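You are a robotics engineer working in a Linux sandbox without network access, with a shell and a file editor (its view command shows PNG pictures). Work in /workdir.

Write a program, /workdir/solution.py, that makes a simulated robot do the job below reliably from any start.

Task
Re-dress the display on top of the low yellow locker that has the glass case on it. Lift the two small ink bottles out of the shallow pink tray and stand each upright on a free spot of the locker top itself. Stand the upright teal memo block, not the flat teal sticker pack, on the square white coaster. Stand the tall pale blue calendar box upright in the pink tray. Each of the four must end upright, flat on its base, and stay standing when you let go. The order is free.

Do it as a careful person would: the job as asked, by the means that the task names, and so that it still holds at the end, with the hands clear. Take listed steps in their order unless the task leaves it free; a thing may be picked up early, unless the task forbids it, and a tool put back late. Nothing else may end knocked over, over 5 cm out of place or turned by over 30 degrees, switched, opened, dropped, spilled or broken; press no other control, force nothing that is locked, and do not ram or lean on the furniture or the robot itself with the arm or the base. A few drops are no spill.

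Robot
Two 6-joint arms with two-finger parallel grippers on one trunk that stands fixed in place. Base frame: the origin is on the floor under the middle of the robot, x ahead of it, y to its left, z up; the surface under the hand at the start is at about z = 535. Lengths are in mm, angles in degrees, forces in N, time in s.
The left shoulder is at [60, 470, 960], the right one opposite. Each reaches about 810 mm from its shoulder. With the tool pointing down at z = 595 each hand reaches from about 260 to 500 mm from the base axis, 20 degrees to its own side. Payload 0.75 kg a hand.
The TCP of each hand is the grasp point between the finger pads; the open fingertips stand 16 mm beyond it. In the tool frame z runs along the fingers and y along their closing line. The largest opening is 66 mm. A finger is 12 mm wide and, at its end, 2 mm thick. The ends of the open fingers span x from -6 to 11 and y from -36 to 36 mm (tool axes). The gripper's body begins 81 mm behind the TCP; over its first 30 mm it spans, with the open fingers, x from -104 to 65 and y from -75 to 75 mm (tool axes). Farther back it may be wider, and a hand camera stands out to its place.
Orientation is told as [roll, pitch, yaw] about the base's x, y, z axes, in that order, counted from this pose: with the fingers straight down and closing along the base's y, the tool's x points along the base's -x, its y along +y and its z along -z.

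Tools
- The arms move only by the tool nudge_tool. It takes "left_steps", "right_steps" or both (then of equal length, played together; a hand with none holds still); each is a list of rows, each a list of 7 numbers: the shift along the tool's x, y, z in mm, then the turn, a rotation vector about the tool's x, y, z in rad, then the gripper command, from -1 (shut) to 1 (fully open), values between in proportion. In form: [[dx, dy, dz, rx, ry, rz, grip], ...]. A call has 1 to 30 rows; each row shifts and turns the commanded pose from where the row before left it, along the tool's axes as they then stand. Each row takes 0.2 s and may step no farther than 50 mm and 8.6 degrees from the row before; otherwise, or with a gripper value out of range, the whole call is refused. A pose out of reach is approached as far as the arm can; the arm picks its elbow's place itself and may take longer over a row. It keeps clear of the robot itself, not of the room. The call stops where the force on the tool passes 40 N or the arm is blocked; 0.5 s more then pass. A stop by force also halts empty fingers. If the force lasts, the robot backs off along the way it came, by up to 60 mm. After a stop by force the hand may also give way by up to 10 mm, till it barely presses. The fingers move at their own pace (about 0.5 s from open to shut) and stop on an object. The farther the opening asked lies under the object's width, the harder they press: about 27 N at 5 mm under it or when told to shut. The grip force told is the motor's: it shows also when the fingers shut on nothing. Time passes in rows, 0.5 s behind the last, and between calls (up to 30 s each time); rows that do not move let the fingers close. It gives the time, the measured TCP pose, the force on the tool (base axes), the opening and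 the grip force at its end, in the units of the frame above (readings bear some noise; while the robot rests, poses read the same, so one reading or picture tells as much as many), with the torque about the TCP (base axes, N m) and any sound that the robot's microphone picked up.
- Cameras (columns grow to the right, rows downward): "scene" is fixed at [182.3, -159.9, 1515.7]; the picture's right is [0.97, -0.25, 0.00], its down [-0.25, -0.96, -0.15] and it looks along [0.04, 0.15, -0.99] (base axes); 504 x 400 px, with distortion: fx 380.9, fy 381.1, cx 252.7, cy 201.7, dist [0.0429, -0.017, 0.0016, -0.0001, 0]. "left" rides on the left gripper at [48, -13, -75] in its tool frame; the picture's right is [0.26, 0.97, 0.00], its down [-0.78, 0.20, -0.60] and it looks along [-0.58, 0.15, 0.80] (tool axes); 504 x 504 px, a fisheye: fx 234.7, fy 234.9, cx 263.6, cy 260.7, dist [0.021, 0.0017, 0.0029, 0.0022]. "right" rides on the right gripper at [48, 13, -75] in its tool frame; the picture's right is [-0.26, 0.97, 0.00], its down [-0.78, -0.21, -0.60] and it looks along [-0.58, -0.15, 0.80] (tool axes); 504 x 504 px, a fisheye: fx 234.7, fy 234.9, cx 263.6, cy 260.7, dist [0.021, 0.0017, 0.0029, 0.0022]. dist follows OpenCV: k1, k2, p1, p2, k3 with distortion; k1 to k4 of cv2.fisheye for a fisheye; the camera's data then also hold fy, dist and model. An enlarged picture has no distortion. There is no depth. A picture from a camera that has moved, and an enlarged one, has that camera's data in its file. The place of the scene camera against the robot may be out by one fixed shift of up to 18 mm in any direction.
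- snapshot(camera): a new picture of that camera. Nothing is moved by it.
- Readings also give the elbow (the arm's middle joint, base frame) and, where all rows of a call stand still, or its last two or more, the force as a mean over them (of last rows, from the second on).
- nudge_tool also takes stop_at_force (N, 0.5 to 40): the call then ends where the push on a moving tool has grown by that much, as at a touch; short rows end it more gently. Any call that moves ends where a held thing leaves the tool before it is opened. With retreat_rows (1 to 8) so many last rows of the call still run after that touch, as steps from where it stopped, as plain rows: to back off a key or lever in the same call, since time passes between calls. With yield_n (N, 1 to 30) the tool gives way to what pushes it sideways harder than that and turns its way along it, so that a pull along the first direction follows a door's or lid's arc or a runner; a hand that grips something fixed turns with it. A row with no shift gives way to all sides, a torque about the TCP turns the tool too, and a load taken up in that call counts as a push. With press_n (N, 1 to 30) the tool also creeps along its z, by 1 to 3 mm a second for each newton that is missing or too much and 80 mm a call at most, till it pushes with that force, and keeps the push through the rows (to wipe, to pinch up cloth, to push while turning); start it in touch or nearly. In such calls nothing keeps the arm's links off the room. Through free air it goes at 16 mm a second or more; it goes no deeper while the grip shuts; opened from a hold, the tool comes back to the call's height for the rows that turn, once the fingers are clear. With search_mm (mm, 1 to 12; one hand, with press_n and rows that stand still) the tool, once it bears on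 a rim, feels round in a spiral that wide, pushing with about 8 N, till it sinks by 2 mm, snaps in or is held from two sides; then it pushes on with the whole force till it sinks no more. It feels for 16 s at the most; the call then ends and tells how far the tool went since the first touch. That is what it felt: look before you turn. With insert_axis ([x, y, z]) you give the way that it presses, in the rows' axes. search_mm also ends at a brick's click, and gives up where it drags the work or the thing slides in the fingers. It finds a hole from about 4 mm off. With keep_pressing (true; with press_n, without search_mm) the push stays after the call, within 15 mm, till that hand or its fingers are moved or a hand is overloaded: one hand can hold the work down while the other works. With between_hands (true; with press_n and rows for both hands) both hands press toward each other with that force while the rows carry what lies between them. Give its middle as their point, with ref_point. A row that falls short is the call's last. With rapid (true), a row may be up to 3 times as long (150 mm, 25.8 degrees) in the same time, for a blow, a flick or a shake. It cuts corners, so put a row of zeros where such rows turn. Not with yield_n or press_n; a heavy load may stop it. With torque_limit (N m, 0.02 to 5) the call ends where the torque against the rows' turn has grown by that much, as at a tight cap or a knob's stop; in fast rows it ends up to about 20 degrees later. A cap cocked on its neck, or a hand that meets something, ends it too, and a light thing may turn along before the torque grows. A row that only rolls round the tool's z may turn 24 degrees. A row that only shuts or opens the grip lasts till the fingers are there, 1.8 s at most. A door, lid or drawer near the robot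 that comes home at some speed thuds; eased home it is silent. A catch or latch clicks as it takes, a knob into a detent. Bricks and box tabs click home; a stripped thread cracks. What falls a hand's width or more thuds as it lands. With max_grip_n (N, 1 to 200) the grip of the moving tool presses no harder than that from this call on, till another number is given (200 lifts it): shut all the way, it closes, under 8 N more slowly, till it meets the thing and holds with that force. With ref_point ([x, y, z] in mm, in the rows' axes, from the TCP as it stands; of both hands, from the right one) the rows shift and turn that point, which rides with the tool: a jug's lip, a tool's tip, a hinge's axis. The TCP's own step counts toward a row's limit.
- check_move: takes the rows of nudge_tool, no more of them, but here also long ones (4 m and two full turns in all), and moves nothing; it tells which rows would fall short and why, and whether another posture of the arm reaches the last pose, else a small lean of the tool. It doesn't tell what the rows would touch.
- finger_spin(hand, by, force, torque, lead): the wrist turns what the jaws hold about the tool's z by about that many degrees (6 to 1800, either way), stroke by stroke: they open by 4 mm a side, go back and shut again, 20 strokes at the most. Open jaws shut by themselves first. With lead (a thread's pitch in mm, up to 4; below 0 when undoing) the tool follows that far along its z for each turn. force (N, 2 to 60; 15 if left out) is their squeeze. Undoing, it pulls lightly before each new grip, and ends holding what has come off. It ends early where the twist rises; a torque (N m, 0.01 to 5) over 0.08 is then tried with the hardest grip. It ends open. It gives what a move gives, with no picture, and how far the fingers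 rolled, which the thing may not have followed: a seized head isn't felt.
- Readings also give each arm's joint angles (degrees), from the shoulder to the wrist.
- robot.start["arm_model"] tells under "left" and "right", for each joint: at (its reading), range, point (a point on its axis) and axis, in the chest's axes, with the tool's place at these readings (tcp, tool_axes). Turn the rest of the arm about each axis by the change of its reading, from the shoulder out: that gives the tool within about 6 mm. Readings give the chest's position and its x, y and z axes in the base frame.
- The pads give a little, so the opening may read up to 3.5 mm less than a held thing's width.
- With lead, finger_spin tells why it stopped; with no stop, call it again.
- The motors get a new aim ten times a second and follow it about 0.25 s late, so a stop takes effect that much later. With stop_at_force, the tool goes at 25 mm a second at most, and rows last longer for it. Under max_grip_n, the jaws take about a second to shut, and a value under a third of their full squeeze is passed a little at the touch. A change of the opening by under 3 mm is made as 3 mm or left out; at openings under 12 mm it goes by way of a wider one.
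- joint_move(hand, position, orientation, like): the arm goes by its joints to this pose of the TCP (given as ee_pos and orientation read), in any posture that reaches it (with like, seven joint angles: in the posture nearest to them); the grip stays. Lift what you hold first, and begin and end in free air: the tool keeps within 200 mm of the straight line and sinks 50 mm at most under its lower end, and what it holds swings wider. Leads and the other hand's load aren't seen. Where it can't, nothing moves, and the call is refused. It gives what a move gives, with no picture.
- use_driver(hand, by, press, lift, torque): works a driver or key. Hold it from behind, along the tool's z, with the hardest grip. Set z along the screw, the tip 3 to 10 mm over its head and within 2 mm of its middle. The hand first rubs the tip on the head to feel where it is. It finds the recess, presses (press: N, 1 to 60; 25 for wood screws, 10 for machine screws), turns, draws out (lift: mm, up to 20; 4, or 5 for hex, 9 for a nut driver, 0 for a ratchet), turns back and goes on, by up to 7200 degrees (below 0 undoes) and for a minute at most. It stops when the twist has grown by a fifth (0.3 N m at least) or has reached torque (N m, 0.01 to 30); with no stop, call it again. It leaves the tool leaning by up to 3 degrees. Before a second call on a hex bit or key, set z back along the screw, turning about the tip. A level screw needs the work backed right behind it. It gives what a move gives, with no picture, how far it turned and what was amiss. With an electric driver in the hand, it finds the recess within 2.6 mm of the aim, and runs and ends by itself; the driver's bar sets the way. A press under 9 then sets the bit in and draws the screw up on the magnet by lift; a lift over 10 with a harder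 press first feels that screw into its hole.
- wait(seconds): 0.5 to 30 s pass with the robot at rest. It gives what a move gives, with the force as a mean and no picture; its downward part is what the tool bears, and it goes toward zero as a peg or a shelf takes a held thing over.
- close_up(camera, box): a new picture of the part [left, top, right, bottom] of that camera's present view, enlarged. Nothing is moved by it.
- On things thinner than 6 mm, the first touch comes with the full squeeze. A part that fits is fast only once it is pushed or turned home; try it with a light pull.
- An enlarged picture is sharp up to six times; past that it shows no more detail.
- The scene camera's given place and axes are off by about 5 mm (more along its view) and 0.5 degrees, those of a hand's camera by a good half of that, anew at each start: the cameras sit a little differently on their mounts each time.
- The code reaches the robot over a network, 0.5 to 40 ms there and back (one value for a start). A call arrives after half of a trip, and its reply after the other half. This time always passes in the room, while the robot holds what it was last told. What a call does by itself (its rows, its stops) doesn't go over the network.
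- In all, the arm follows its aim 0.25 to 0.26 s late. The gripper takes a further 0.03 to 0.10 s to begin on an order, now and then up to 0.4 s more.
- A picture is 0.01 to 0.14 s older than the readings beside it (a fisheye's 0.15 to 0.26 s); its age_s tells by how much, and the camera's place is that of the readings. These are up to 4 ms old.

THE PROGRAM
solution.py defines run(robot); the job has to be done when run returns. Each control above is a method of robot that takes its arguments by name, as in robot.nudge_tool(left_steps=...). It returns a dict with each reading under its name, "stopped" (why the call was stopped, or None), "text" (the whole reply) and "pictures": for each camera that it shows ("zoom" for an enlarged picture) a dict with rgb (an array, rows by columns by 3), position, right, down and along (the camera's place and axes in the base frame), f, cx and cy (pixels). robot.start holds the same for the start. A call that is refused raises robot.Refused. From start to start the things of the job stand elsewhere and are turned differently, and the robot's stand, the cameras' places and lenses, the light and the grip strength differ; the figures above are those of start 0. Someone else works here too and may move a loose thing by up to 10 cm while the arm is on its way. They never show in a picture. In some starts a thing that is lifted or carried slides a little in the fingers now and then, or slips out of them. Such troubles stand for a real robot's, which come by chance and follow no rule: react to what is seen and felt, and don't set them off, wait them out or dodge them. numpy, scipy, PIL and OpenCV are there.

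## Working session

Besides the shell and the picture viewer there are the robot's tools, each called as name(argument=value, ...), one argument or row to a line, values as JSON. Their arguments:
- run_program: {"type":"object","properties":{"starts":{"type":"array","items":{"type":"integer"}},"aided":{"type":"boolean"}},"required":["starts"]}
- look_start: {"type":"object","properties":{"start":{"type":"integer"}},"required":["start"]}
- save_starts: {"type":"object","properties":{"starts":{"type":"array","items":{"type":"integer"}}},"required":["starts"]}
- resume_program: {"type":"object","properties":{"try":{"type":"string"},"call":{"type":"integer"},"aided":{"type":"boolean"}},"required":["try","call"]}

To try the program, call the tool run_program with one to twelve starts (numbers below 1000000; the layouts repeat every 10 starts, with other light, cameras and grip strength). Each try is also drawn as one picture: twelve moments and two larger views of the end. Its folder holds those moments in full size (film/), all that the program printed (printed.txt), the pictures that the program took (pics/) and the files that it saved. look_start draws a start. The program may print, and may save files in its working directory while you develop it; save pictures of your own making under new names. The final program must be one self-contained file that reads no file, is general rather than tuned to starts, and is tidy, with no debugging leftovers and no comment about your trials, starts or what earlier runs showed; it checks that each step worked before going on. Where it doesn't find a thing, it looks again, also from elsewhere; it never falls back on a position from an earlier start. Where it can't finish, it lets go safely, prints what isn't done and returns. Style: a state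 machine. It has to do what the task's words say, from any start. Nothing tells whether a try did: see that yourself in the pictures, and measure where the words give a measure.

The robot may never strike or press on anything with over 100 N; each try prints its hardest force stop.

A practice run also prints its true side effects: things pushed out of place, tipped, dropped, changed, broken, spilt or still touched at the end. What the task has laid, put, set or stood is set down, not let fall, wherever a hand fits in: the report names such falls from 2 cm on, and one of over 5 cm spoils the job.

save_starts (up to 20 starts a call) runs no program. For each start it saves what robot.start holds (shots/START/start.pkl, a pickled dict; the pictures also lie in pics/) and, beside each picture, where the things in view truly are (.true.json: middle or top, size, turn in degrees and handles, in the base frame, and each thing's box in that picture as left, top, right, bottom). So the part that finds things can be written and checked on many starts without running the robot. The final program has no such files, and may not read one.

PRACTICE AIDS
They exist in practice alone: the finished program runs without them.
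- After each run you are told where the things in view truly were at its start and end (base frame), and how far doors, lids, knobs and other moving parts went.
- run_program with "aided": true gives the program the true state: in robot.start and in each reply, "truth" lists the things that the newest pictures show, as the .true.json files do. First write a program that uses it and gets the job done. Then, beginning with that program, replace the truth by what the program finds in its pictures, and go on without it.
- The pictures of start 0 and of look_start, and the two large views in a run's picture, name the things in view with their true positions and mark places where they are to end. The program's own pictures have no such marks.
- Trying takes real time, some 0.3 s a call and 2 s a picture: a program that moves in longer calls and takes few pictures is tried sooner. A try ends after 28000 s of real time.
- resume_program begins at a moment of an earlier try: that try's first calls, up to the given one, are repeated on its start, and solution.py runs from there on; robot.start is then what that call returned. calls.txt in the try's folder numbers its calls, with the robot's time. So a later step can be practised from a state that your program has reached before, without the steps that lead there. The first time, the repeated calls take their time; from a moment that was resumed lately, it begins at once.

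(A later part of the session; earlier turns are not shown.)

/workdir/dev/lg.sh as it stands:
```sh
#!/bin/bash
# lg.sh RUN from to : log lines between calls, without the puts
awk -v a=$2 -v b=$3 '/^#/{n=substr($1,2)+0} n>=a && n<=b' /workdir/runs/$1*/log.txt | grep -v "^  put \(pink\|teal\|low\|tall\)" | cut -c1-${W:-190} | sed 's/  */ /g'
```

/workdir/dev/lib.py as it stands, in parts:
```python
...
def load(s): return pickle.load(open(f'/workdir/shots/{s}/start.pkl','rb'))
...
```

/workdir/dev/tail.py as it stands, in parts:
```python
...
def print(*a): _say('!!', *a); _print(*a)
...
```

run_program(
  starts=[60,61,62,63,64,65,66,67,68,69],
  aided=true,
)

```text
start 60: the program ran to its end; ended at 265 s after 142 calls; force stops 0; side effects: none; picture: runs/019_start60/film.png
truly, at the start (base frame, mm): ink bottle middle [375.0, -190.0, 567.0], turned -166.0 degrees; near locker top top [370.0, -190.0, 535.0], turned -90.0 degrees; ink bottle middle [357.0, -122.0, 567.0], turned -166.0 degrees; memo block middle [470.0, 173.0, 585.0], turned 67.0 degrees; coaster middle [270.0, 66.0, 537.0], turned -160.0 degrees; boxed desk calendar middle [297.0, -354.0, 590.0], turned 4.0 degrees; nib drying tray middle [366.0, -156.0, 542.0], turned -76.0 degrees; wooden bookmark middle [470.0, 35.0, 640.0], turned -90.0 degrees; wooden bookmark middle [473.0, 35.0, 640.0], turned -90.0 degrees; wooden bookmark middle [476.0, 35.0, 640.0], turned -90.0 degrees; candy pouch middle [605.0, -262.0, 750.0], turned -91.0 degrees; display glass middle [460.0, 35.0, 600.0], turned 0.0 degrees; candy pouch middle [604.0, -134.0, 750.0], turned -89.0 degrees; wooden bookmark middle [519.0, -74.0, 633.0], turned -90.0 degrees; sticker pack middle [383.0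, 166.0, 539.0], turned -90.0 degrees; wooden bookmark middle [521.0, -74.0, 632.0], turned -90.0 degrees
truly, at the end (base frame, mm): ink bottle middle [429.0, -326.0, 563.0], turned -106.0 degrees; near locker top top [370.0, -190.0, 535.0], turned -90.0 degrees; ink bottle middle [282.0, -39.0, 563.0], turned 164.0 degrees; memo block middle [271.0, 62.0, 589.0], turned 20.0 degrees; coaster middle [271.0, 65.0, 537.0], turned -160.0 degrees; boxed desk calendar middle [368.0, -155.0, 594.0], turned 104.0 degrees; nib drying tray middle [366.0, -156.0, 542.0], turned -76.0 degrees; guest book middle [340.0, 450.0, 559.0], turned -86.0 degrees; glass display case lid middle [409.0, -630.0, 633.0], turned to -0.0 degrees (shut 0.0, open 100.0); enamel pin box middle [360.0, -490.0, 554.0], turned -91.0 degrees; guest book middle [340.0, 450.0, 543.0], turned -90.0 degrees; enamel pin box middle [440.0, -490.0, 574.0], turned -88.0 degrees; enamel pin box middle [390.0, -580.0, 571.0], turned -85.0 degrees; glass display case middle [410.0, -630.0, 582.0], turned -90.0 degrees; prompt card deck middle [530.0, 425.0, 589.0], turned -90.0 degrees; sticker pack middle [411.0, 283.0, 539.0], turned -75.0 degrees
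truly, parts that move: glass display case lid turns from 0 (shut) to 100 (open) degrees: -0 at the start, -0 to -0 on the way, -0 at the end; near locker third door turns from 0 (shut) to 105 (open) degrees: 0 at the start, 0 to 0 on the way, 0 at the end; near locker second door turns from 0 (shut) to 105 (open) degrees: 0 at the start, 0 to 0 on the way, 0 at the end

start 61: the program ran to its end; ended at 308 s after 170 calls; force stops 0; side effects: none; picture: runs/019_start61/film.png
truly, at the start (base frame, mm): ink bottle middle [381.0, -101.0, 567.0], turned -131.0 degrees; near locker top top [420.0, -140.0, 535.0], turned -90.0 degrees; ink bottle middle [329.0, -55.0, 567.0], turned -131.0 degrees; memo block middle [538.0, 235.0, 585.0], turned 161.0 degrees; coaster middle [315.0, 111.0, 537.0], turned 70.0 degrees; boxed desk calendar middle [477.0, -250.0, 590.0], turned 158.0 degrees; nib drying tray middle [355.0, -78.0, 542.0], turned -41.0 degrees; wooden bookmark middle [520.0, 85.0, 640.0], turned -90.0 degrees; wooden bookmark middle [523.0, 85.0, 640.0], turned -90.0 degrees; wooden bookmark middle [526.0, 85.0, 640.0], turned -90.0 degrees; candy pouch middle [655.0, -212.0, 750.0], turned -91.0 degrees; wooden bookmark middle [569.0, -24.0, 633.0], turned -90.0 degrees; wooden bookmark middle [571.0, -24.0, 632.0], turned -90.0 degrees; candy pouch middle [654.0, -84.0, 750.0], turned -89.0 degrees; wooden bookmark middle [574.0, -24.0, 633.0], turned -90.0 degrees; display glass middle [510.0, 85.0, 600.0], turned 0.0 degrees
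truly, at the end (base frame, mm): ink bottle middle [325.0, -248.0, 563.0], turned 49.0 degrees; near locker top top [420.0, -140.0, 535.0], turned -90.0 degrees; ink bottle middle [344.0, -328.0, 563.0], turned 107.0 degrees; memo block middle [318.0, 109.0, 589.0], turned 71.0 degrees; coaster middle [315.0, 111.0, 537.0], turned 70.0 degrees; boxed desk calendar middle [356.0, -77.0, 594.0], turned 139.0 degrees; nib drying tray middle [355.0, -78.0, 542.0], turned -41.0 degrees; glass display case lid middle [459.0, -580.0, 633.0], turned to -0.0 degrees (shut 0.0, open 100.0); guest book middle [390.0, 500.0, 559.0], turned -86.0 degrees; guest book middle [390.0, 500.0, 543.0], turned -90.0 degrees; enamel pin box middle [410.0, -440.0, 554.0], turned -91.0 degrees; enamel pin box middle [440.0, -530.0, 571.0], turned -85.0 degrees; enamel pin box middle [490.0, -440.0, 574.0], turned -88.0 degrees; glass display case middle [460.0, -580.0, 582.0], turned -90.0 degrees; sticker pack middle [461.0, 333.0, 539.0], turned -75.0 degrees; prompt card deck middle [580.0, 475.0, 589.0], turned -90.0 degrees
truly, parts that move: glass display case lid turns from 0 (shut) to 100 (open) degrees: -0 at the start, -0 to -0 on the way, -0 at the end; near locker second door turns from 0 (shut) to 105 (open) degrees: 0 at the start, 0 to 0 on the way, 0 at the end; near locker third door turns from 0 (shut) to 105 (open) degrees: 0 at the start, 0 to 0 on the way, 0 at the end

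start 62: the program ran to its end; ended at 285 s after 166 calls; force stops 0; side effects: none; picture: runs/019_start62/film.png
truly, at the start (base frame, mm): ink bottle middle [312.0, -107.0, 567.0], turned 162.0 degrees; near locker top top [420.0, -140.0, 535.0], turned -90.0 degrees; ink bottle middle [334.0, -41.0, 567.0], turned 162.0 degrees; memo block middle [564.0, 337.0, 585.0], turned 5.0 degrees; coaster middle [351.0, 83.0, 537.0], turned -100.0 degrees; boxed desk calendar middle [365.0, -242.0, 590.0], turned 119.0 degrees; nib drying tray middle [323.0, -74.0, 542.0], turned -108.0 degrees; wooden bookmark middle [520.0, 85.0, 640.0], turned -90.0 degrees; wooden bookmark middle [523.0, 85.0, 640.0], turned -90.0 degrees; wooden bookmark middle [526.0, 85.0, 640.0], turned -90.0 degrees; candy pouch middle [655.0, -212.0, 750.0], turned -91.0 degrees; display glass middle [510.0, 85.0, 600.0], turned 0.0 degrees; candy pouch middle [654.0, -84.0, 750.0], turned -89.0 degrees; wooden bookmark middle [569.0, -24.0, 633.0], turned -90.0 degrees; wooden bookmark middle [571.0, -24.0, 632.0], turned -90.0 degrees; wooden bookmark middle [574.0, -24.0, 633.0], turned -90.0 degrees
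truly, at the end (base frame, mm): ink bottle middle [491.0, -277.0, 563.0], turned 133.0 degrees; near locker top top [420.0, -140.0, 535.0], turned -90.0 degrees; ink bottle middle [458.0, -166.0, 563.0], turned 102.0 degrees; memo block middle [353.0, 81.0, 589.0], turned -10.0 degrees; coaster middle [352.0, 83.0, 537.0], turned -100.0 degrees; boxed desk calendar middle [323.0, -72.0, 594.0], turned 73.0 degrees; nib drying tray middle [323.0, -74.0, 542.0], turned -108.0 degrees; glass display case lid middle [459.0, -580.0, 633.0], turned to -0.0 degrees (shut 0.0, open 100.0); guest book middle [390.0, 500.0, 559.0], turned -86.0 degrees; enamel pin box middle [410.0, -440.0, 554.0], turned -91.0 degrees; guest book middle [390.0, 500.0, 543.0], turned -90.0 degrees; enamel pin box middle [440.0, -530.0, 571.0], turned -85.0 degrees; enamel pin box middle [490.0, -440.0, 574.0], turned -88.0 degrees; glass display case middle [460.0, -580.0, 582.0], turned -90.0 degrees; sticker pack middle [461.0, 333.0, 539.0], turned -75.0 degrees; enamel pin box middle [420.0, -630.0, 546.0], turned -96.0 degrees
truly, parts that move: glass display case lid turns from 0 (shut) to 100 (open) degrees: -0 at the start, -0 to -0 on the way, -0 at the end; near locker second door turns from 0 (shut) to 105 (open) degrees: 0 at the start, 0 to 0 on the way, 0 at the end; near locker third door turns from 0 (shut) to 105 (open) degrees: 0 at the start, 0 to 0 on the way, 0 at the end

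start 63: the program ran to its end; ended at 265 s after 156 calls; force stops 0; side effects: none; picture: runs/019_start63/film.png
truly, at the start (base frame, mm): ink bottle middle [293.0, -82.0, 567.0], turned 95.0 degrees; near locker top top [420.0, -140.0, 535.0], turned -90.0 degrees; ink bottle middle [363.0, -76.0, 567.0], turned 95.0 degrees; memo block middle [556.0, 268.0, 585.0], turned -60.0 degrees; coaster middle [398.0, 67.0, 537.0], turned -93.0 degrees; boxed desk calendar middle [421.0, -223.0, 590.0], turned -171.0 degrees; nib drying tray middle [328.0, -79.0, 542.0], turned -175.0 degrees; wooden bookmark middle [520.0, 85.0, 640.0], turned -90.0 degrees; wooden bookmark middle [523.0, 85.0, 640.0], turned -90.0 degrees; wooden bookmark middle [526.0, 85.0, 640.0], turned -90.0 degrees; candy pouch middle [655.0, -212.0, 750.0], turned -91.0 degrees; potted plant middle [723.0, 242.0, 767.0], turned 85.0 degrees; candy pouch middle [654.0, -84.0, 750.0], turned -89.0 degrees; display glass middle [510.0, 85.0, 600.0], turned 0.0 degrees; greeting card middle [743.0, 218.0, 978.0], turned -90.0 degrees; wooden bookmark middle [569.0, -24.0, 633.0], turned -90.0 degrees
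truly, at the end (base frame, mm): ink bottle middle [334.0, -323.0, 563.0], turned 4.0 degrees; near locker top top [420.0, -140.0, 535.0], turned -90.0 degrees; ink bottle middle [321.0, -244.0, 563.0], turned 65.0 degrees; memo block middle [400.0, 64.0, 589.0], turned -92.0 degrees; coaster middle [398.0, 67.0, 537.0], turned -93.0 degrees; boxed desk calendar middle [328.0, -77.0, 594.0], turned -176.0 degrees; nib drying tray middle [328.0, -79.0, 542.0], turned -175.0 degrees; guest book middle [390.0, 500.0, 559.0], turned -86.0 degrees; glass display case lid middle [459.0, -580.0, 633.0], turned to -0.0 degrees (shut 0.0, open 100.0); guest book middle [390.0, 500.0, 543.0], turned -90.0 degrees; enamel pin box middle [410.0, -440.0, 554.0], turned -91.0 degrees; enamel pin box middle [440.0, -530.0, 571.0], turned -85.0 degrees; enamel pin box middle [490.0, -440.0, 574.0], turned -88.0 degrees; glass display case middle [460.0, -580.0, 582.0], turned -90.0 degrees; sticker pack middle [461.0, 333.0, 539.0], turned -75.0 degrees; enamel pin box middle [420.0, -630.0, 546.0], turned -96.0 degrees
truly, parts that move: glass display case lid turns from 0 (shut) to 100 (open) degrees: -0 at the start, -0 to -0 on the way, -0 at the end; near locker second door turns from 0 (shut) to 105 (open) degrees: 0 at the start, 0 to 0 on the way, 0 at the end; near locker third door turns from 0 (shut) to 105 (open) degrees: 0 at the start, 0 to 0 on the way, 0 at the end; near locker third latch turns from 90 (shut) to 0 (open) degrees: 0 at the start, 0 to 0 on the way, 0 at the end

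start 64: the program ran to its end; ended at 275 s after 154 calls; force stops 0; side effects: none; picture: runs/019_start64/film.png
truly, at the start (base frame, mm): ink bottle middle [374.0, -128.0, 567.0], turned 149.0 degrees; near locker top top [420.0, -140.0, 535.0], turned -90.0 degrees; ink bottle middle [410.0, -68.0, 567.0], turned 149.0 degrees; memo block middle [548.0, 188.0, 585.0], turned -57.0 degrees; coaster middle [391.0, 111.0, 537.0], turned -64.0 degrees; boxed desk calendar middle [534.0, -263.0, 590.0], turned 141.0 degrees; nib drying tray middle [392.0, -98.0, 542.0], turned -121.0 degrees; wooden bookmark middle [520.0, 85.0, 640.0], turned -90.0 degrees; wooden bookmark middle [523.0, 85.0, 640.0], turned -90.0 degrees; wooden bookmark middle [526.0, 85.0, 640.0], turned -90.0 degrees; candy pouch middle [655.0, -212.0, 750.0], turned -91.0 degrees; display glass middle [510.0, 85.0, 600.0], turned 0.0 degrees; potted plant middle [648.0, -238.0, 1022.0], turned 61.0 degrees; sticker pack middle [433.0, 216.0, 539.0], turned -90.0 degrees; wooden bookmark middle [569.0, -24.0, 633.0], turned -90.0 degrees; wooden bookmark middle [571.0, -24.0, 632.0], turned -90.0 degrees
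truly, at the end (base frame, mm): ink bottle middle [341.0, -243.0, 563.0], turned -91.0 degrees; near locker top top [420.0, -140.0, 535.0], turned -90.0 degrees; ink bottle middle [403.0, -310.0, 563.0], turned 30.0 degrees; memo block middle [393.0, 109.0, 589.0], turned -109.0 degrees; coaster middle [391.0, 111.0, 537.0], turned -64.0 degrees; boxed desk calendar middle [393.0, -97.0, 594.0], turned 60.0 degrees; nib drying tray middle [392.0, -98.0, 542.0], turned -121.0 degrees; glass display case lid middle [459.0, -580.0, 633.0], turned to -0.0 degrees (shut 0.0, open 100.0); guest book middle [390.0, 500.0, 559.0], turned -86.0 degrees; enamel pin box middle [410.0, -440.0, 554.0], turned -91.0 degrees; enamel pin box middle [440.0, -530.0, 571.0], turned -85.0 degrees; guest book middle [390.0, 500.0, 543.0], turned -90.0 degrees; enamel pin box middle [490.0, -440.0, 574.0], turned -88.0 degrees; glass display case middle [460.0, -580.0, 582.0], turned -90.0 degrees; sticker pack middle [461.0, 333.0, 539.0], turned -75.0 degrees; enamel pin box middle [420.0, -630.0, 546.0], turned -96.0 degrees
truly, parts that move: glass display case lid turns from 0 (shut) to 100 (open) degrees: -0 at the start, -0 to -0 on the way, -0 at the end; near locker second door turns from 0 (shut) to 105 (open) degrees: 0 at the start, 0 to 0 on the way, 0 at the end; near locker third door turns from 0 (shut) to 105 (open) degrees: 0 at the start, 0 to 0 on the way, 0 at the end

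start 65: the program ran to its end; ended at 307 s after 165 calls; force stops 0; side effects: none; picture: runs/019_start65/film.png
truly, at the start (base frame, mm): ink bottle middle [309.0, -98.0, 567.0], turned 89.0 degrees; near locker top top [370.0, -140.0, 535.0], turned -90.0 degrees; ink bottle middle [379.0, -98.0, 567.0], turned 89.0 degrees; memo block middle [513.0, 221.0, 585.0], turned -40.0 degrees; coaster middle [282.0, 71.0, 537.0], turned -142.0 degrees; boxed desk calendar middle [360.0, -225.0, 590.0], turned 147.0 degrees; nib drying tray middle [344.0, -98.0, 542.0], turned 179.0 degrees; candy pouch middle [605.0, -212.0, 750.0], turned -91.0 degrees; wooden bookmark middle [470.0, 85.0, 640.0], turned -90.0 degrees; wooden bookmark middle [473.0, 85.0, 640.0], turned -90.0 degrees; wooden bookmark middle [476.0, 85.0, 640.0], turned -90.0 degrees; candy pouch middle [604.0, -84.0, 750.0], turned -89.0 degrees; candy pouch middle [671.0, -217.0, 750.0], turned -91.0 degrees; display glass middle [460.0, 85.0, 600.0], turned 0.0 degrees; potted plant middle [673.0, 242.0, 767.0], turned 85.0 degrees; wooden bookmark middle [519.0, -24.0, 633.0], turned -90.0 degrees
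truly, at the end (base frame, mm): ink bottle middle [472.0, -287.0, 563.0], turned -31.0 degrees; near locker top top [370.0, -140.0, 535.0], turned -90.0 degrees; ink bottle middle [482.0, -225.0, 563.0], turned 59.0 degrees; memo block middle [282.0, 70.0, 589.0], turned -51.0 degrees; coaster middle [282.0, 71.0, 537.0], turned -142.0 degrees; boxed desk calendar middle [343.0, -97.0, 594.0], turned 179.0 degrees; nib drying tray middle [344.0, -98.0, 542.0], turned 179.0 degrees; glass display case lid middle [409.0, -580.0, 633.0], turned to -0.0 degrees (shut 0.0, open 100.0); guest book middle [340.0, 500.0, 559.0], turned -86.0 degrees; enamel pin box middle [360.0, -440.0, 554.0], turned -91.0 degrees; enamel pin box middle [440.0, -440.0, 574.0], turned -88.0 degrees; enamel pin box middle [390.0, -530.0, 571.0], turned -85.0 degrees; guest book middle [340.0, 500.0, 543.0], turned -90.0 degrees; glass display case middle [410.0, -580.0, 582.0], turned -90.0 degrees; prompt card deck middle [530.0, 475.0, 589.0], turned -90.0 degrees; sticker pack middle [411.0, 333.0, 539.0], turned -75.0 degrees
truly, parts that move: glass display case lid turns from 0 (shut) to 100 (open) degrees: -0 at the start, -0 to -0 on the way, -0 at the end; near locker second door turns from 0 (shut) to 105 (open) degrees: 0 at the start, 0 to 0 on the way, 0 at the end
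approach: the right arm fell short of its goal

start 66: the program ran to its end; ended at 253 s after 152 calls; force stops 0; side effects: none; picture: runs/019_start66/film.png
truly, at the start (base frame, mm): ink bottle middle [297.0, -181.0, 567.0], turned 140.0 degrees; near locker top top [370.0, -190.0, 535.0], turned -90.0 degrees; ink bottle middle [341.0, -127.0, 567.0], turned 140.0 degrees; memo block middle [500.0, 175.0, 585.0], turned 142.0 degrees; coaster middle [262.0, 108.0, 537.0], turned -139.0 degrees; boxed desk calendar middle [383.0, -326.0, 590.0], turned -164.0 degrees; nib drying tray middle [319.0, -154.0, 542.0], turned -130.0 degrees; wooden bookmark middle [470.0, 35.0, 640.0], turned -90.0 degrees; wooden bookmark middle [473.0, 35.0, 640.0], turned -90.0 degrees; wooden bookmark middle [476.0, 35.0, 640.0], turned -90.0 degrees; display glass middle [460.0, 35.0, 600.0], turned 0.0 degrees; candy pouch middle [605.0, -262.0, 750.0], turned -91.0 degrees; wooden bookmark middle [519.0, -74.0, 633.0], turned -90.0 degrees; candy pouch middle [604.0, -134.0, 750.0], turned -89.0 degrees; wooden bookmark middle [521.0, -74.0, 632.0], turned -90.0 degrees; sticker pack middle [383.0, 166.0, 539.0], turned -90.0 degrees
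truly, at the end (base frame, mm): ink bottle middle [270.0, -48.0, 563.0], turned -10.0 degrees; near locker top top [370.0, -190.0, 535.0], turned -90.0 degrees; ink bottle middle [466.0, -174.0, 563.0], turned -160.0 degrees; memo block middle [264.0, 104.0, 589.0], turned 42.0 degrees; coaster middle [262.0, 108.0, 537.0], turned -139.0 degrees; boxed desk calendar middle [320.0, -153.0, 594.0], turned -130.0 degrees; nib drying tray middle [319.0, -154.0, 542.0], turned -130.0 degrees; guest book middle [340.0, 450.0, 559.0], turned -86.0 degrees; glass display case lid middle [409.0, -630.0, 633.0], turned to -0.0 degrees (shut 0.0, open 100.0); guest book middle [340.0, 450.0, 543.0], turned -90.0 degrees; enamel pin box middle [360.0, -490.0, 554.0], turned -91.0 degrees; enamel pin box middle [440.0, -490.0, 574.0], turned -88.0 degrees; enamel pin box middle [390.0, -580.0, 571.0], turned -85.0 degrees; prompt card deck middle [530.0, 425.0, 589.0], turned -90.0 degrees; prompt card deck middle [530.0, 515.0, 589.0], turned -90.0 degrees; card display tray middle [530.0, 470.0, 600.0], turned -90.0 degrees
truly, parts that move: glass display case lid turns from 0 (shut) to 100 (open) degrees: -0 at the start, -0 to -0 on the way, -0 at the end; near locker second door turns from 0 (shut) to 105 (open) degrees: 0 at the start, 0 to 0 on the way, 0 at the end

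start 67: the program ran to its end; ended at 412 s after 217 calls; force stops 0; side effects: none; picture: runs/019_start67/film.png
truly, at the start (base frame, mm): ink bottle middle [493.0, -204.0, 567.0], turned -107.0 degrees; near locker top top [370.0, -190.0, 535.0], turned -90.0 degrees; ink bottle middle [425.0, -184.0, 567.0], turned -107.0 degrees; memo block middle [505.0, 268.0, 585.0], turned -82.0 degrees; coaster middle [262.0, 7.0, 537.0], turned 61.0 degrees; boxed desk calendar middle [314.0, -291.0, 590.0], turned 110.0 degrees; nib drying tray middle [459.0, -194.0, 542.0], turned -17.0 degrees; candy pouch middle [605.0, -262.0, 750.0], turned -91.0 degrees; potted plant middle [598.0, -288.0, 1022.0], turned 61.0 degrees; wooden bookmark middle [470.0, 35.0, 640.0], turned -90.0 degrees; wooden bookmark middle [473.0, 35.0, 640.0], turned -90.0 degrees; candy pouch middle [671.0, -267.0, 750.0], turned -91.0 degrees; wooden bookmark middle [476.0, 35.0, 640.0], turned -90.0 degrees; enamel pin box middle [440.0, -490.0, 574.0], turned -88.0 degrees; candy pouch middle [680.0, -253.0, 1055.0], turned -90.0 degrees; greeting card middle [693.0, -579.0, 788.0], turned -90.0 degrees
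truly, at the end (base frame, mm): ink bottle middle [478.0, -343.0, 563.0], turned -166.0 degrees; near locker top top [370.0, -190.0, 535.0], turned -90.0 degrees; ink bottle middle [303.0, -137.0, 563.0], turned -138.0 degrees; memo block middle [264.0, 2.0, 589.0], turned -119.0 degrees; coaster middle [261.0, 6.0, 537.0], turned 61.0 degrees; boxed desk calendar middle [461.0, -194.0, 594.0], turned 163.0 degrees; nib drying tray middle [459.0, -194.0, 542.0], turned -17.0 degrees; guest book middle [340.0, 450.0, 559.0], turned -86.0 degrees; glass display case lid middle [409.0, -630.0, 633.0], turned to -0.0 degrees (shut 0.0, open 100.0); enamel pin box middle [360.0, -490.0, 554.0], turned -91.0 degrees; guest book middle [340.0, 450.0, 543.0], turned -90.0 degrees; enamel pin box middle [440.0, -490.0, 574.0], turned -88.0 degrees; enamel pin box middle [390.0, -580.0, 571.0], turned -85.0 degrees; prompt card deck middle [530.0, 425.0, 589.0], turned -90.0 degrees; prompt card deck middle [530.0, 515.0, 589.0], turned -90.0 degrees; glass display case middle [410.0, -630.0, 582.0], turned -90.0 degrees
truly, parts that move: glass display case lid turns from 0 (shut) to 100 (open) degrees: -0 at the start, -0 to -0 on the way, -0 at the end; near locker second door turns from 0 (shut) to 105 (open) degrees: 0 at the start, 0 to 0 on the way, 0 at the end; near locker third door turns from 0 (shut) to 105 (open) degrees: 0 at the start, 0 to 0 on the way, 0 at the end

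start 68: the program ran to its end; ended at 308 s after 170 calls; force stops 0; side effects: none; picture: runs/019_start68/film.png
truly, at the start (base frame, mm): ink bottle middle [324.0, -121.0, 567.0], turned -15.0 degrees; near locker top top [370.0, -190.0, 535.0], turned -90.0 degrees; ink bottle middle [306.0, -189.0, 567.0], turned -15.0 degrees; memo block middle [525.0, 169.0, 585.0], turned -150.0 degrees; coaster middle [276.0, 33.0, 537.0], turned -150.0 degrees; boxed desk calendar middle [474.0, -329.0, 590.0], turned 38.0 degrees; nib drying tray middle [315.0, -155.0, 542.0], turned 75.0 degrees; candy pouch middle [605.0, -262.0, 750.0], turned -91.0 degrees; candy pouch middle [604.0, -134.0, 750.0], turned -89.0 degrees; candy pouch middle [671.0, -267.0, 750.0], turned -91.0 degrees; wooden bookmark middle [519.0, -74.0, 633.0], turned -90.0 degrees; wooden bookmark middle [521.0, -74.0, 632.0], turned -90.0 degrees; wooden bookmark middle [524.0, -74.0, 633.0], turned -90.0 degrees; wooden bookmark middle [470.0, 35.0, 640.0], turned -90.0 degrees; wooden bookmark middle [473.0, 35.0, 640.0], turned -90.0 degrees; wooden bookmark middle [476.0, 35.0, 640.0], turned -90.0 degrees
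truly, at the end (base frame, mm): ink bottle middle [423.0, -238.0, 563.0], turned 14.0 degrees; near locker top top [370.0, -190.0, 535.0], turned -90.0 degrees; ink bottle middle [295.0, -321.0, 563.0], turned -45.0 degrees; memo block middle [275.0, 34.0, 589.0], turned 30.0 degrees; coaster middle [276.0, 33.0, 537.0], turned -150.0 degrees; boxed desk calendar middle [315.0, -153.0, 594.0], turned 75.0 degrees; nib drying tray middle [315.0, -155.0, 542.0], turned 75.0 degrees; glass display case lid middle [409.0, -630.0, 633.0], turned to -0.0 degrees (shut 0.0, open 100.0); guest book middle [340.0, 450.0, 559.0], turned -86.0 degrees; enamel pin box middle [360.0, -490.0, 554.0], turned -91.0 degrees; enamel pin box middle [440.0, -490.0, 574.0], turned -88.0 degrees; guest book middle [340.0, 450.0, 543.0], turned -90.0 degrees; enamel pin box middle [390.0, -580.0, 571.0], turned -85.0 degrees; prompt card deck middle [530.0, 425.0, 589.0], turned -90.0 degrees; glass display case middle [410.0, -630.0, 582.0], turned -90.0 degrees; sticker pack middle [411.0, 283.0, 539.0], turned -75.0 degrees
truly, parts that move: glass display case lid turns from 0 (shut) to 100 (open) degrees: -0 at the start, -0 to -0 on the way, -0 at the end; near locker third door turns from 0 (shut) to 105 (open) degrees: 0 at the start, 0 to 0 on the way, 0 at the end; near locker second door turns from 0 (shut) to 105 (open) degrees: 0 at the start, 0 to 0 on the way, 0 at the end

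start 69: the program ran to its end; ended at 525 s after 258 calls; force stops 0; side effects: none; picture: runs/019_start69/film.png
truly, at the start (base frame, mm): ink bottle middle [319.0, -79.0, 567.0], turned 110.0 degrees; near locker top top [420.0, -140.0, 535.0], turned -90.0 degrees; ink bottle middle [385.0, -55.0, 567.0], turned 110.0 degrees; memo block middle [552.0, 197.0, 585.0], turned 29.0 degrees; coaster middle [361.0, 82.0, 537.0], turned -10.0 degrees; boxed desk calendar middle [530.0, -156.0, 590.0], turned 84.0 degrees; nib drying tray middle [352.0, -67.0, 542.0], turned -160.0 degrees; candy pouch middle [655.0, -212.0, 750.0], turned -91.0 degrees; candy pouch middle [721.0, -217.0, 750.0], turned -91.0 degrees; candy pouch middle [654.0, -84.0, 750.0], turned -89.0 degrees; enamel pin box middle [490.0, -440.0, 574.0], turned -88.0 degrees; wooden bookmark middle [520.0, 85.0, 640.0], turned -90.0 degrees; wooden bookmark middle [523.0, 85.0, 640.0], turned -90.0 degrees; wooden bookmark middle [526.0, 85.0, 640.0], turned -90.0 degrees; wooden bookmark middle [569.0, -24.0, 633.0], turned -90.0 degrees; wooden bookmark middle [571.0, -24.0, 632.0], turned -90.0 degrees
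truly, at the end (base frame, mm): ink bottle middle [419.0, -261.0, 563.0], turned -9.0 degrees; near locker top top [420.0, -140.0, 535.0], turned -90.0 degrees; ink bottle middle [331.0, -247.0, 563.0], turned -145.0 degrees; memo block middle [363.0, 80.0, 589.0], turned -10.0 degrees; coaster middle [361.0, 82.0, 537.0], turned -10.0 degrees; boxed desk calendar middle [353.0, -68.0, 594.0], turned 20.0 degrees; nib drying tray middle [352.0, -69.0, 542.0], turned -160.0 degrees; glass display case lid middle [459.0, -580.0, 633.0], turned to -0.0 degrees (shut 0.0, open 100.0); guest book middle [390.0, 500.0, 559.0], turned -86.0 degrees; enamel pin box middle [410.0, -440.0, 554.0], turned -91.0 degrees; enamel pin box middle [440.0, -530.0, 571.0], turned -85.0 degrees; guest book middle [390.0, 500.0, 543.0], turned -90.0 degrees; enamel pin box middle [490.0, -440.0, 574.0], turned -88.0 degrees; glass display case middle [460.0, -580.0, 582.0], turned -90.0 degrees; sticker pack middle [461.0, 333.0, 539.0], turned -75.0 degrees; enamel pin box middle [420.0, -630.0, 546.0], turned -96.0 degrees
truly, parts that move: glass display case lid turns from 0 (shut) to 100 (open) degrees: -0 at the start, -0 to -0 on the way, -0 at the end; near locker second door turns from 0 (shut) to 105 (open) degrees: 0 at the start, 0 to 0 on the way, 0 at the end; near locker third door turns from 0 (shut) to 105 (open) degrees: 0 at the start, 0 to 0 on the way, 0 at the end
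carry: the right arm stopped: stopped in row 9 (right hand): the held thing left the tool; the commanded pose is now the measured one
approach: the white-capped bottle is not seen where it should be
carry: the memo block does not sit in the fingers as it did
set_aside: the left arm stopped: stopped in row 7 (left hand): the held thing left the tool; the commanded pose is now the measured one
```

```bash
cd /workdir && grep -n "!!" -B8 -A8 runs/019_start65/log.txt | grep -v "put " | cut -c1-200 | head -40; echo ------; grep -E "^(==|pick|!!)" runs/019_start67/log.txt | cut -c1-150 | tr '\n' ' ' | sed 's/== //g' | head -c 3000
```

```text
22-#5 look r 4.2s [-13.1 -13.9   4.4  -2.1  -0.9  -0.8] loc 78/37 tra 100/100 coa 100/94 cal 100/78 whi 72/88 bla 80/61 tea 63/84
23-== choose
24-pick white-capped bottle 1.1s cost 45.5 right at [ 365.7 -107.7  539. ] tool z [0.4, -0.1, -0.91] q [ 58.8  10.   69.5 -45.4  30.5 -77.4]
25-== approach
26-  route 0.3s cost 6 [319. -97. 786.] [319. -97. 672.]
27:!! approach: the right arm fell short of its goal
28-== recover
29-== back_off
32-#10 look r 2.1s [-8.2 -9.6  7.1 -0.7 -1.7 -1.1] loc 82/26 tra 89/100 coa 100/23 mem 89/70 cal 100/60 whi 91/80 bla 100/64 tea 64/53 pin 38/69 tal 100/66 low 100/72
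33-== survey
34-  route 0.0s cost 11 [318. -98. 850.] [ 300. -450.  850.]
35-#12  move r 47 [ 300. -450.  850.] err [ 0.   1.7  1.9  1.  -0.2  0.2] F [13.1  2.9 -4.5] w 66.1
------
survey choose pick white-capped bottle 0.9s cost 5.5 right at [ 413.3 -184.   538.8] tool z [0.1, -0.03, -0.99] q [ 43.   11.8  73.  -17.2  26.   67.6] approach take lift carry line_up set_down release choose pick memo block 0.3s cost 2.5 left at [500.2 270.5 534.9] tool z [0.01, -0.1, -0.99] q [ -22.7   14.9   66.8   -7.2   35.5 -113.4] approach take lift carry line_up set_down release choose finish inspect survey choose finish inspect survey choose pick black-capped bottle 0.7s cost 22.0 right at [ 485.8 -204.3  539. ] tool z [0.31, -0.04, -0.95] q [ 38.6  10.3  67.8 -39.3  22.4 -96.7] approach take lift carry line_up set_down release choose pick calendar box 0.3s cost 3.6 right at [ 307.3 -293.7  534.9] tool z [0.13, -0.38, -0.91] q [ 50.   24.5 102.3 -47.6  31.3 -23.4] approach take lift carry line_up set_down release choose pick memo block 0.5s cost 2.7 left at [249.7   6.7 538.5] tool z [-0.14, -0.27, -0.95] q [-61.5  15.3  69.7 -29.7  29.1 -98. ] approach take lift carry line_up set_down release choose finish 
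```

```bash
cd /workdir && grep -E "^(==|pick|!!|#[0-9]+ look)" runs/019_start69/log.txt | awk '/^#/{n=$1; next} {printf "%s ", n; print}' | cut -c1-140 | sed 's/== //g' | tr '\n' '|' | head -c 5000
```

```text
 survey|#5 choose|#5 pick black-capped bottle 0.8s cost 6.6 right at [305.  -70.3 539. ] tool z [0.1, 0.04, -0.99] q [  58.4   12.3   71.7   -5.7   24.6 -137.|#5 approach|#13 take|#15 lift|#18 carry|#28 line_up|#31 set_down|#33 release|#38 choose|#38 pick white-capped bottle 0.3s cost 19.3 right at [372.2 -46.5 538.9] tool z [0.29, 0.11, -0.95] q [  55.3   10.2   65.9  -26.9   19.7 -1|#38 approach|#45 take|#47 lift|#51 carry|#51 !! carry: the right arm stopped: stopped in row 9 (right hand): the held thing left the tool; the commanded pose is now the measured one|#51 recover|#51 back_off|#56 survey|#59 choose|#59 pick white-capped bottle 0.6s cost 158.4 right at [370.1 -89.4 556. ] tool z [-0.0, 0.13, -0.99] q [ 48.8  10.1  65.6  12.7  27.9 -85.6]|#59 approach|#62 choose|#62 pick white-capped bottle 0.5s cost 85.1 right at [348.3 -58.5 556. ] tool z [-0.12, 0.41, -0.9] q [  42.    10.2   71.5   57.7   26.4 -1|#62 approach|#64 choose|#64 pick white-capped bottle 0.5s cost 160.3 right at [372.6 -91.1 556. ] tool z [-0.01, 0.13, -0.99] q [49.2 10.2 64.3 11.8 29.3 94.6]|#64 approach|#73 take|#75 lift|#79 carry|#91 line_up|#94 set_down|#97 release|#102 choose|#102 pick white-capped bottle 1.0s cost 46.7 right at [ 295.5 -197.   551.9] tool z [-0.29, 0.41, -0.87] q [  27.3   12.    92.5   69.6   31|#102 approach|#108 !! approach: the white-capped bottle is not seen where it should be|#108 recover|#108 back_off|#112 survey|#115 choose|#115 pick white-capped bottle 1.1s cost 48.0 right at [ 295.2 -195.7  552.3] tool z [-0.34, 0.48, -0.81] q [  24.8   12.1   92.2   69.8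   37|#115 approach|#123 take|#125 lift|#127 carry|#135 line_up|#138 set_down|#140 release|#145 choose|#145 pick calendar box 0.6s cost 17.4 right at [ 519.5 -147.   535.3] tool z [0.09, 0.2, -0.98] q [ 29.2  12.8  58.2  15.5  33.1 -64.6]|#145 approach|#152 take|#154 lift|#157 carry|#169 line_up|#172 set_down|#174 release|#179 choose|#179 pick memo block 0.4s cost 19.1 left at [541.9 210.  535.2] tool z [0.21, 0.04, -0.98] q [-31.9   9.8  52.2  13.7  39.  108.8]|#179 approach|#183 choose|#183 pick memo block 0.2s cost 31.7 left at [544.1 208.1 535.1] tool z [0.25, -0.02, -0.97] q [-30.3  10.   53.2  10.3  36.3 -68.5]|#183 approach|#186 choose|#186 pick memo block 0.2s cost 38.3 left at [544.  207.9 535.2] tool z [0.34, 0.02, -0.94] q [-32.2  10.1  54.9  22.   33.4 100.7]|#186 approach|#193 take|#195 lift|#198 carry|#200 !! carry: the memo block does not sit in the fingers as it did|#200 recover|#200 try_again|#202 set_aside|#202 !! set_aside: the left arm stopped: stopped in row 7 (left hand): the held thing left the tool; the commanded pose is now the measured |#202 recover|#202 back_off|#207 survey|#210 choose|#210 pick memo block 0.4s cost 28.7 left at [513.7 189.3 534.8] tool z [0.15, -0.08, -0.98] q [-31.6  10.   53.7   0.8  38.7 119.6]|#210 approach|#225 take|#227 lift|#230 carry|#244 line_up|#248 set_down|#251 release|#255 choose|#255 finish|
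```

```bash
cd /workdir && cat runs/019_start65/calls.txt | sed -n 1,12p | cut -c1-260; cat > /tmp/a.py <<'EOF'
import pickle,glob,numpy as np
np.set_printoptions(precision=1,suppress=True,linewidth=200)
D=pickle.load(open(glob.glob('/workdir/runs/019*65')[0]+'/log.pkl','rb'))
for i,(n,k,r) in enumerate(D['log'],1):
    if 1<=i<=10 and n!='snapshot':
        print(i,n,r.get('time'),r.get('right_ee_pos'),r.get('right_orientation'),r['right_joint angles'],r['right_ft_force'],r['stopped'],len(k.get('right_steps',[])))
EOF
python3 /tmp/a.py; W=200 dev/lg.sh 019*65 0 10 | head -30
```

```text
1 5.0 s nudge_tool
2 10.1 s nudge_tool
3 10.1 s snapshot
4 18.8 s nudge_tool
5 18.8 s snapshot
6 31.1 s nudge_tool
7 34.4 s nudge_tool
8 35.7 s nudge_tool
9 37.0 s nudge_tool
10 37.0 s snapshot
11 45.8 s nudge_tool
12 50.1 s nudge_tool
1 nudge_tool 5.0 [436.0, -194.3, 820.5] [-0.7, 1.0, 0.1] [36.3, 33.5, 0.0, 88.2, 0.0, 59.6, 36.1] [-4.1, -2.7, -0.5] None 0
2 nudge_tool 10.1 [301.1, -446.9, 851.6] [0.5, -0.5, 0.1] [5.1, -5.8, 0.0, 141.0, 0.7, 44.3, 4.4] [13.2, 1.9, -3.0] None 23
4 nudge_tool 18.8 [331.5, -111.7, 781.7] [-0.9, 0.5, 0.0] [52.9, 35.0, 0.0, 94.3, -0.2, 51.7, 53.0] [3.4, 4.1, 5.0] None 23
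6 nudge_tool 31.1 [328.4, -90.6, 779.7] [2.4, 17.2, 142.1] [61.7, 40.3, 0.0, 86.6, -19.2, 60.0, -69.4] [10.3, 17.0, -7.2] None 30
7 nudge_tool 34.4 [327.8, -86.6, 767.4] [3.2, 22.5, 176.9] [64.3, 37.3, 0.0, 97.3, -32.5, 44.3, -88.6] [0.1, -2.2, 5.7] None 21
8 nudge_tool 35.7 [327.7, -86.6, 766.6] [3.3, 22.5, 176.9] [64.3, 37.4, 0.0, 97.3, -32.5, 44.3, -88.6] [-0.8, -1.5, 5.2] None 4
9 nudge_tool 37.0 [327.6, -86.6, 766.4] [3.3, 22.5, 176.9] [64.3, 37.4, 0.0, 97.3, -32.5, 44.2, -88.6] [-1.0, -2.3, 4.9] None 4
== survey
#1 move l 20 [300. 450. 850.] err [ 1. -3.2 2.1 -0.5 -0.4 -0. ] F [12.3 -2.1 -3. ] w 66.1
#2 move r 21 [ 300. -450. 850.] err [ 1.1 3.1 1.6 0.5 -0.5 0.1] F [13.2 1.9 -3. ] w 66.1
 put locker [ 390. -162. 535.] yaw 0 up 1.00 
 put tray [ 330. -105. 535.] yaw 0 up 1.00 
 put coaster [265. 65. 535.] yaw 40 up 1.00 
 put memo block [500. 215. 535.] yaw 144 up 1.00 
 put calendar box [ 345. -235. 535.] yaw 144 up 1.00 
#3 look s 3.3s [-0.3 0.3 4.4 0.4 -0.1 0. ] loc 84/57 tra 95/100 coa 77/92 mem 75/100 cal 100/100 tea 100/100 pin 76/100 tal 100/80 low 100/80
 route 0.0s cost 0 [ 331. -107. 852.] [ 331. -107. 790.]
#4 move r 21 [ 331.2 -106.9 790. ] err [ 0.3 -4.8 -8.3 -0.9 0.5 0. ] F [3.4 4.1 5. ] w 66.1
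 put white-capped bottle [ 366. -108. 539.] yaw 88 up 1.00 
 put white-capped bottle [ 369. -108. 539.] yaw 168 up 1.00 
 put white-capped bottle [ 369. -105. 539.] yaw 8 up 1.00 
 put black-capped bottle [ 297. -105. 539.] yaw 104 up 1.00 
 put black-capped bottle [ 297. -105. 539.] yaw 72 up 1.00 
#5 look r 4.2s [-13.1 -13.9 4.4 -2.1 -0.9 -0.8] loc 78/37 tra 100/100 coa 100/94 cal 100/78 whi 72/88 bla 80/61 tea 63/84
== choose
pick white-capped bottle 1.1s cost 45.5 right at [ 365.7 -107.7 539. ] tool z [0.4, -0.1, -0.91] q [ 58.8 10. 69.5 -45.4 30.5 -77.4]
== approach
 route 0.3s cost 6 [319. -97. 786.] [319. -97. 672.]
!! approach: the right arm fell short of its goal
== recover
== back_off
#10 look r 2.1s [-8.2 -9.6 7.1 -0.7 -1.7 -1.1] loc 82/26 tra 89/100 coa 100/23 mem 89/70 cal 100/60 whi 91/80 bla 100/64 tea 64/53 pin 38/69 tal 100/66 low 100/72
== survey
 route 0.0s cost 11 [318. -98. 850.] [ 300. -450. 850.]
```

```bash
cd /workdir && W=220 dev/lg.sh 019*67 0 200 | grep -E "look|put|==|pick" | awk '{ if ($0 ~ /hold/) next; print }' | cut -c1-200 | head -110
```

```text
== survey
 put locker [ 405. -190. 535.] yaw 0 up 1.00 
 put tray [ 455. -195. 535.] yaw 160 up 1.00 
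 put coaster [255. 5. 535.] yaw 64 up 1.00 
 put memo block [500. 270. 535.] yaw 96 up 1.00 
 put calendar box [ 305. -290. 535.] yaw 112 up 1.00 
#3 look s 2.7s [-0. -0. -4.4 0.5 -0. -0.1] loc 77/72 tra 100/100 coa 100/100 mem 77/100 cal 98/100 tea 100/100 pin 73/100 tal 86/100 low 93/80
 put white-capped bottle [ 420. -186. 539.] yaw 72 up 1.00 
 put white-capped bottle [ 420. -186. 539.] yaw 0 up 1.00 
 put white-capped bottle [ 420. -186. 539.] yaw -4 up 1.00 
 put white-capped bottle [ 418.4 -185.4 539. ] yaw 72 up 1.00 
#5 look r 3.3s [-3.3 -0.1 4.8 2.1 2.3 -8. ] loc 75/37 tra 91/100 coa 100/55 mem 100/12 cal 82/100 whi 57/78 tea 44/34 tal 100/41 low 100/13
#7 look r 0.7s [-4. -0.4 4.4 2.3 2.3 -8.1] loc 91/26 tra 91/100 coa 100/52 cal 74/100 whi 58/80 tea 42/53 tal 100/27
#9 look r 0.7s [-5.4 -2. 4.6 1.9 2. -8.6] loc 85/40 tra 69/87 coa 100/10 cal 100/100 whi 46/61 low 100/69
#12 look l 0.2s [-9.4 6.3 4.8 -1.3 0.5 1.1] loc 97/24 coa 100/21 mem 85/100 tea 100/53 pin 92/100 tal 100/11
#15 look r 0.9s [-8.1 -2.2 4.7 2.2 2.6 -8.1] loc 81/33 tra 84/95 mem 70/100 cal 77/90 whi 55/69 tea 53/50 pin 43/61 tal 100/69 low 100/75
 put black-capped bottle [ 480. -207. 539.] yaw 160 up 1.00 
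#18 look r 1.1s [-0.8 -5.6 4.4 2.5 2.4 -8.2] loc 90/24 tra 93/91 coa 100/31 cal 65/82 whi 48/78 low 100/61
== choose
pick white-capped bottle 0.9s cost 5.5 right at [ 413.3 -184. 538.8] tool z [0.1, -0.03, -0.99] q [ 43. 11.8 73. -17.2 26. 67.6]
== approach
 put white-capped bottle [ 413.1 -183.7 538.8] yaw 72 up 1.00 
 put white-capped bottle [ 420. -186. 539.] yaw 144 up 1.00 
#20 look r 2.0s [-2.2 -4.2 3.3 2.3 1.9 -8.6] loc 85/15 tra 90/89 cal 68/88 whi 74/64 tal 100/19 low 100/25
#24 look r 1.1s [-1.2 -5.2 2.6 2.1 1.7 -8.9] loc 68/12 tra 86/77 cal 14/42 whi 85/66
#28 look r 1.0s [-0.5 -5.3 2.4 1.8 1.6 -9.1] tra 83/64 cal 0/28 whi 82/69
== take
 put white-capped bottle [ 419.4 -185.6 538.9] yaw 73 up 1.00 
== lift
== carry
== line_up
== set_down
== release
 put white-capped bottle [ 295.3 -137.7 535. ] yaw 43 up 1.00 
#49 look r 1.5s [-0.1 -5.9 3. 1.4 1.6 -8.8] loc 90/22 tra 95/47 coa 100/36 cal 96/50 whi 100/64
== choose
pick memo block 0.3s cost 2.5 left at [500.2 270.5 534.9] tool z [0.01, -0.1, -0.99] q [ -22.7 14.9 66.8 -7.2 35.5 -113.4]
== approach
#53 look l 0.2s [-4.4 1.8 6.2 -1.1 0.4 0.9] loc 63/12 mem 100/100 tea 92/100 pin 76/100
#56 look l 0.2s [-3.5 2.5 5.6 -1.3 0.3 0.8] mem 86/100 tea 76/100 pin 66/69
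#61 look l 0.2s [-3.3 3. 4.2 -1.6 0.2 0.8] mem 100/100 tea 75/92 pin 100/26
== take
 put memo block [501. 270.6 535. ] yaw 98 up 1.00 
== lift
== carry
== line_up
== set_down
== release
 put memo block [256.2 5. 539. ] yaw 62 up 1.00 
#93 look l 0.7s [-7.4 0.4 3.1 -0.3 0.7 0.9] tra 100/35 coa 100/69 mem 100/100 whi 96/61 tea 69/100 pin 42/100 low 100/22
== choose
== finish
#96 look s 0.2s [ 0.1 0. -4.1 0.6 -0.1 -0.2] loc 78/72 tra 100/100 coa 90/84 mem 77/77 cal 98/100 whi 70/97 tea 100/100 pin 80/100 tal 82/97 low 93/80
== inspect
== survey
#97 look s 0.2s [ 0.1 0. -4.5 0.6 -0.1 -0.2] loc 76/72 tra 100/100 coa 84/86 mem 90/75 cal 98/100 whi 65/97 tea 96/100 pin 80/100 tal 83/100 low 92/77
#99 look r 0.7s [-4.5 0.4 3.9 2.1 2.3 -8.4] loc 87/28 tra 93/100 coa 88/47 cal 70/100 whi 91/80 tea 41/46 tal 100/22
#101 look r 0.7s [-4.5 0.5 4. 2.1 2.4 -8.4] loc 91/26 tra 95/100 coa 88/47 cal 74/100 whi 90/78 tea 50/53 tal 100/27
#103 look r 0.8s [-7.2 -0.6 4.2 2.2 1.9 -8.9] loc 89/39 tra 76/87 mem 20/12 cal 100/100 whi 95/57 low 100/66
#106 look l 0.2s [-9.5 6.6 4.2 -1.1 0.3 1.1] loc 87/27 coa 66/23 tea 100/57 pin 100/100
#109 look r 0.8s [-8.8 -1.7 4.4 2.2 2.4 -8.3] loc 79/33 tra 89/95 cal 66/90 whi 93/76 tea 58/46 pin 46/57 tal 100/72 low 100/77
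#112 look r 0.8s [-0.3 -5. 4. 2.4 2.5 -8.4] loc 97/24 tra 93/89 coa 100/23 cal 64/84 whi 83/73 low 100/63
== choose
== finish
#114 look s 0.2s [ 0.1 0. -4.5 0.6 -0.1 -0.2] loc 77/72 tra 100/100 coa 90/84 mem 90/75 cal 100/100 whi 63/97 tea 100/100 pin 80/100 tal 85/97 low 92/77
== inspect
 put black-capped bottle [ 483. -204. 539.] yaw 72 up 1.00 
#116 look l 2.3s [-9.7 1. 2.6 -0.8 1.3 0.1] loc 91/19 tra 100/77 coa 96/72 mem 100/100 whi 100/64 bla 100/57 tea 69/100 pin 36/84 tal 100/27
== survey
#118 look s 0.2s [ 0.1 0. -4.7 0.6 -0.1 -0.2] loc 76/72 tra 100/100 coa 80/92 mem 86/75 cal 100/100 whi 68/97 bla 63/90 tea 96/100 pin 76/100 tal 85/97 low 92/77
== choose
pick black-capped bottle 0.7s cost 22.0 right at [ 485.8 -204.3 539. ] tool z [0.31, -0.04, -0.95] q [ 38.6 10.3 67.8 -39.3 22.4 -96.7]
== approach
#121 look r 1.1s [ -6.3 -16.2 0.2 2.9 1.5 -8.6] loc 78/29 tra 88/91 coa 45/63 mem 84/62 whi 80/73 bla 88/64 low 93/44
 put coaster [255. 6.3 535.7] yaw 62 up 1.00 
#125 look r 1.3s [ -5.5 -16.8 0.1 2.9 1.4 -8.6] loc 71/22 tra 85/76 coa 66/63 mem 87/20 whi 56/76 bla 100/33
#128 look r 3.2s [ -6. -16.4 0.9 2.8 1.3 -8.7] loc 100/13 tra 82/63 coa 72/28 whi 17/31 bla 81/26
== take
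 put black-capped bottle [ 486.7 -203.7 538.9] yaw 71 up 1.00 
 put white-capped bottle [ 296.7 -137.9 534.9] yaw 41 up 1.00 
== lift
== carry
== line_up
== set_down
== release
 put black-capped bottle [ 471.7 -348.2 535. ] yaw 11 up 1.00 
 put black-capped bottle [ 472.7 -346.9 535.1] yaw 13 up 1.00 
 put black-capped bottle [ 474. -345. 535.] yaw 16 up 1.00 
#154 look r 4.9s [-11.8 -9.3 2.2 1.9 0.8 -9.1] loc 88/15 tra 100/93 coa 60/26 cal 100/22 bla 78/66 tal 62/22 low 100/50
== choose
pick calendar box 0.3s cost 3.6 right at [ 307.3 -293.7 534.9] tool z [0.13, -0.38, -0.91] q [ 50. 24.5 102.3 -47.6 31.3 -23.4]
== approach
#156 look r 0.3s [-14.5 -10.1 0.9 1.5 0.3 -8.9] loc 75/27 tra 100/54 coa 40/52 mem 64/70 cal 100/100 whi 93/73 bla 100/52 tea 53/100 pin 0/42
#159 look r 0.3s [-13.3 -11.4 1.7 1.2 -0.5 -9.1] loc 96/17 tra 100/27 coa 76/55 mem 33/15 cal 100/100 whi 81/76 bla 79/57
#161 look r 0.3s [-12.7 -12. 1.7 0.8 -1. -9. ] loc 90/12 tra 100/18 coa 75/10 cal 93/96 whi 100/16 bla 78/45
== take
 put calendar box [ 306.9 -293.6 534.9] yaw 110 up 1.00 
== lift
== carry
 put tray [ 453.6 -195.2 535.5] yaw 163 up 1.00 
== line_up
== set_down
== release
 put calendar box [ 455.9 -194.8 539. ] yaw 163 up 1.00 
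#187 look r 0.3s [ -7.7 -17.7 0.2 3. 1.2 -8.7] loc 81/30 tra 86/32 coa 78/50 mem 100/40 cal 100/100 whi 81/76 bla 87/57 low 100/69
== choose
pick memo block 0.5s cost 2.7 left at [249.7 6.7 538.5] tool z [-0.14, -0.27, -0.95] q [-61.5 15.3 69.7 -29.7 29.1 -98. ]
== approach
#191 look l 0.2s [-4.7 -0.1 5.6 -0.6 0.7 1. ] loc 83/13 tra 100/33 coa 96/72 mem 100/100 whi 96/59 tea 72/84 pin 50/100 low 100/25
#193 look l 0.5s [-4. 0.7 5. -0.6 0.5 1.1] tra 100/18 coa 85/55 mem 100/100 whi 95/47 tea 72/96 pin 34/100
```

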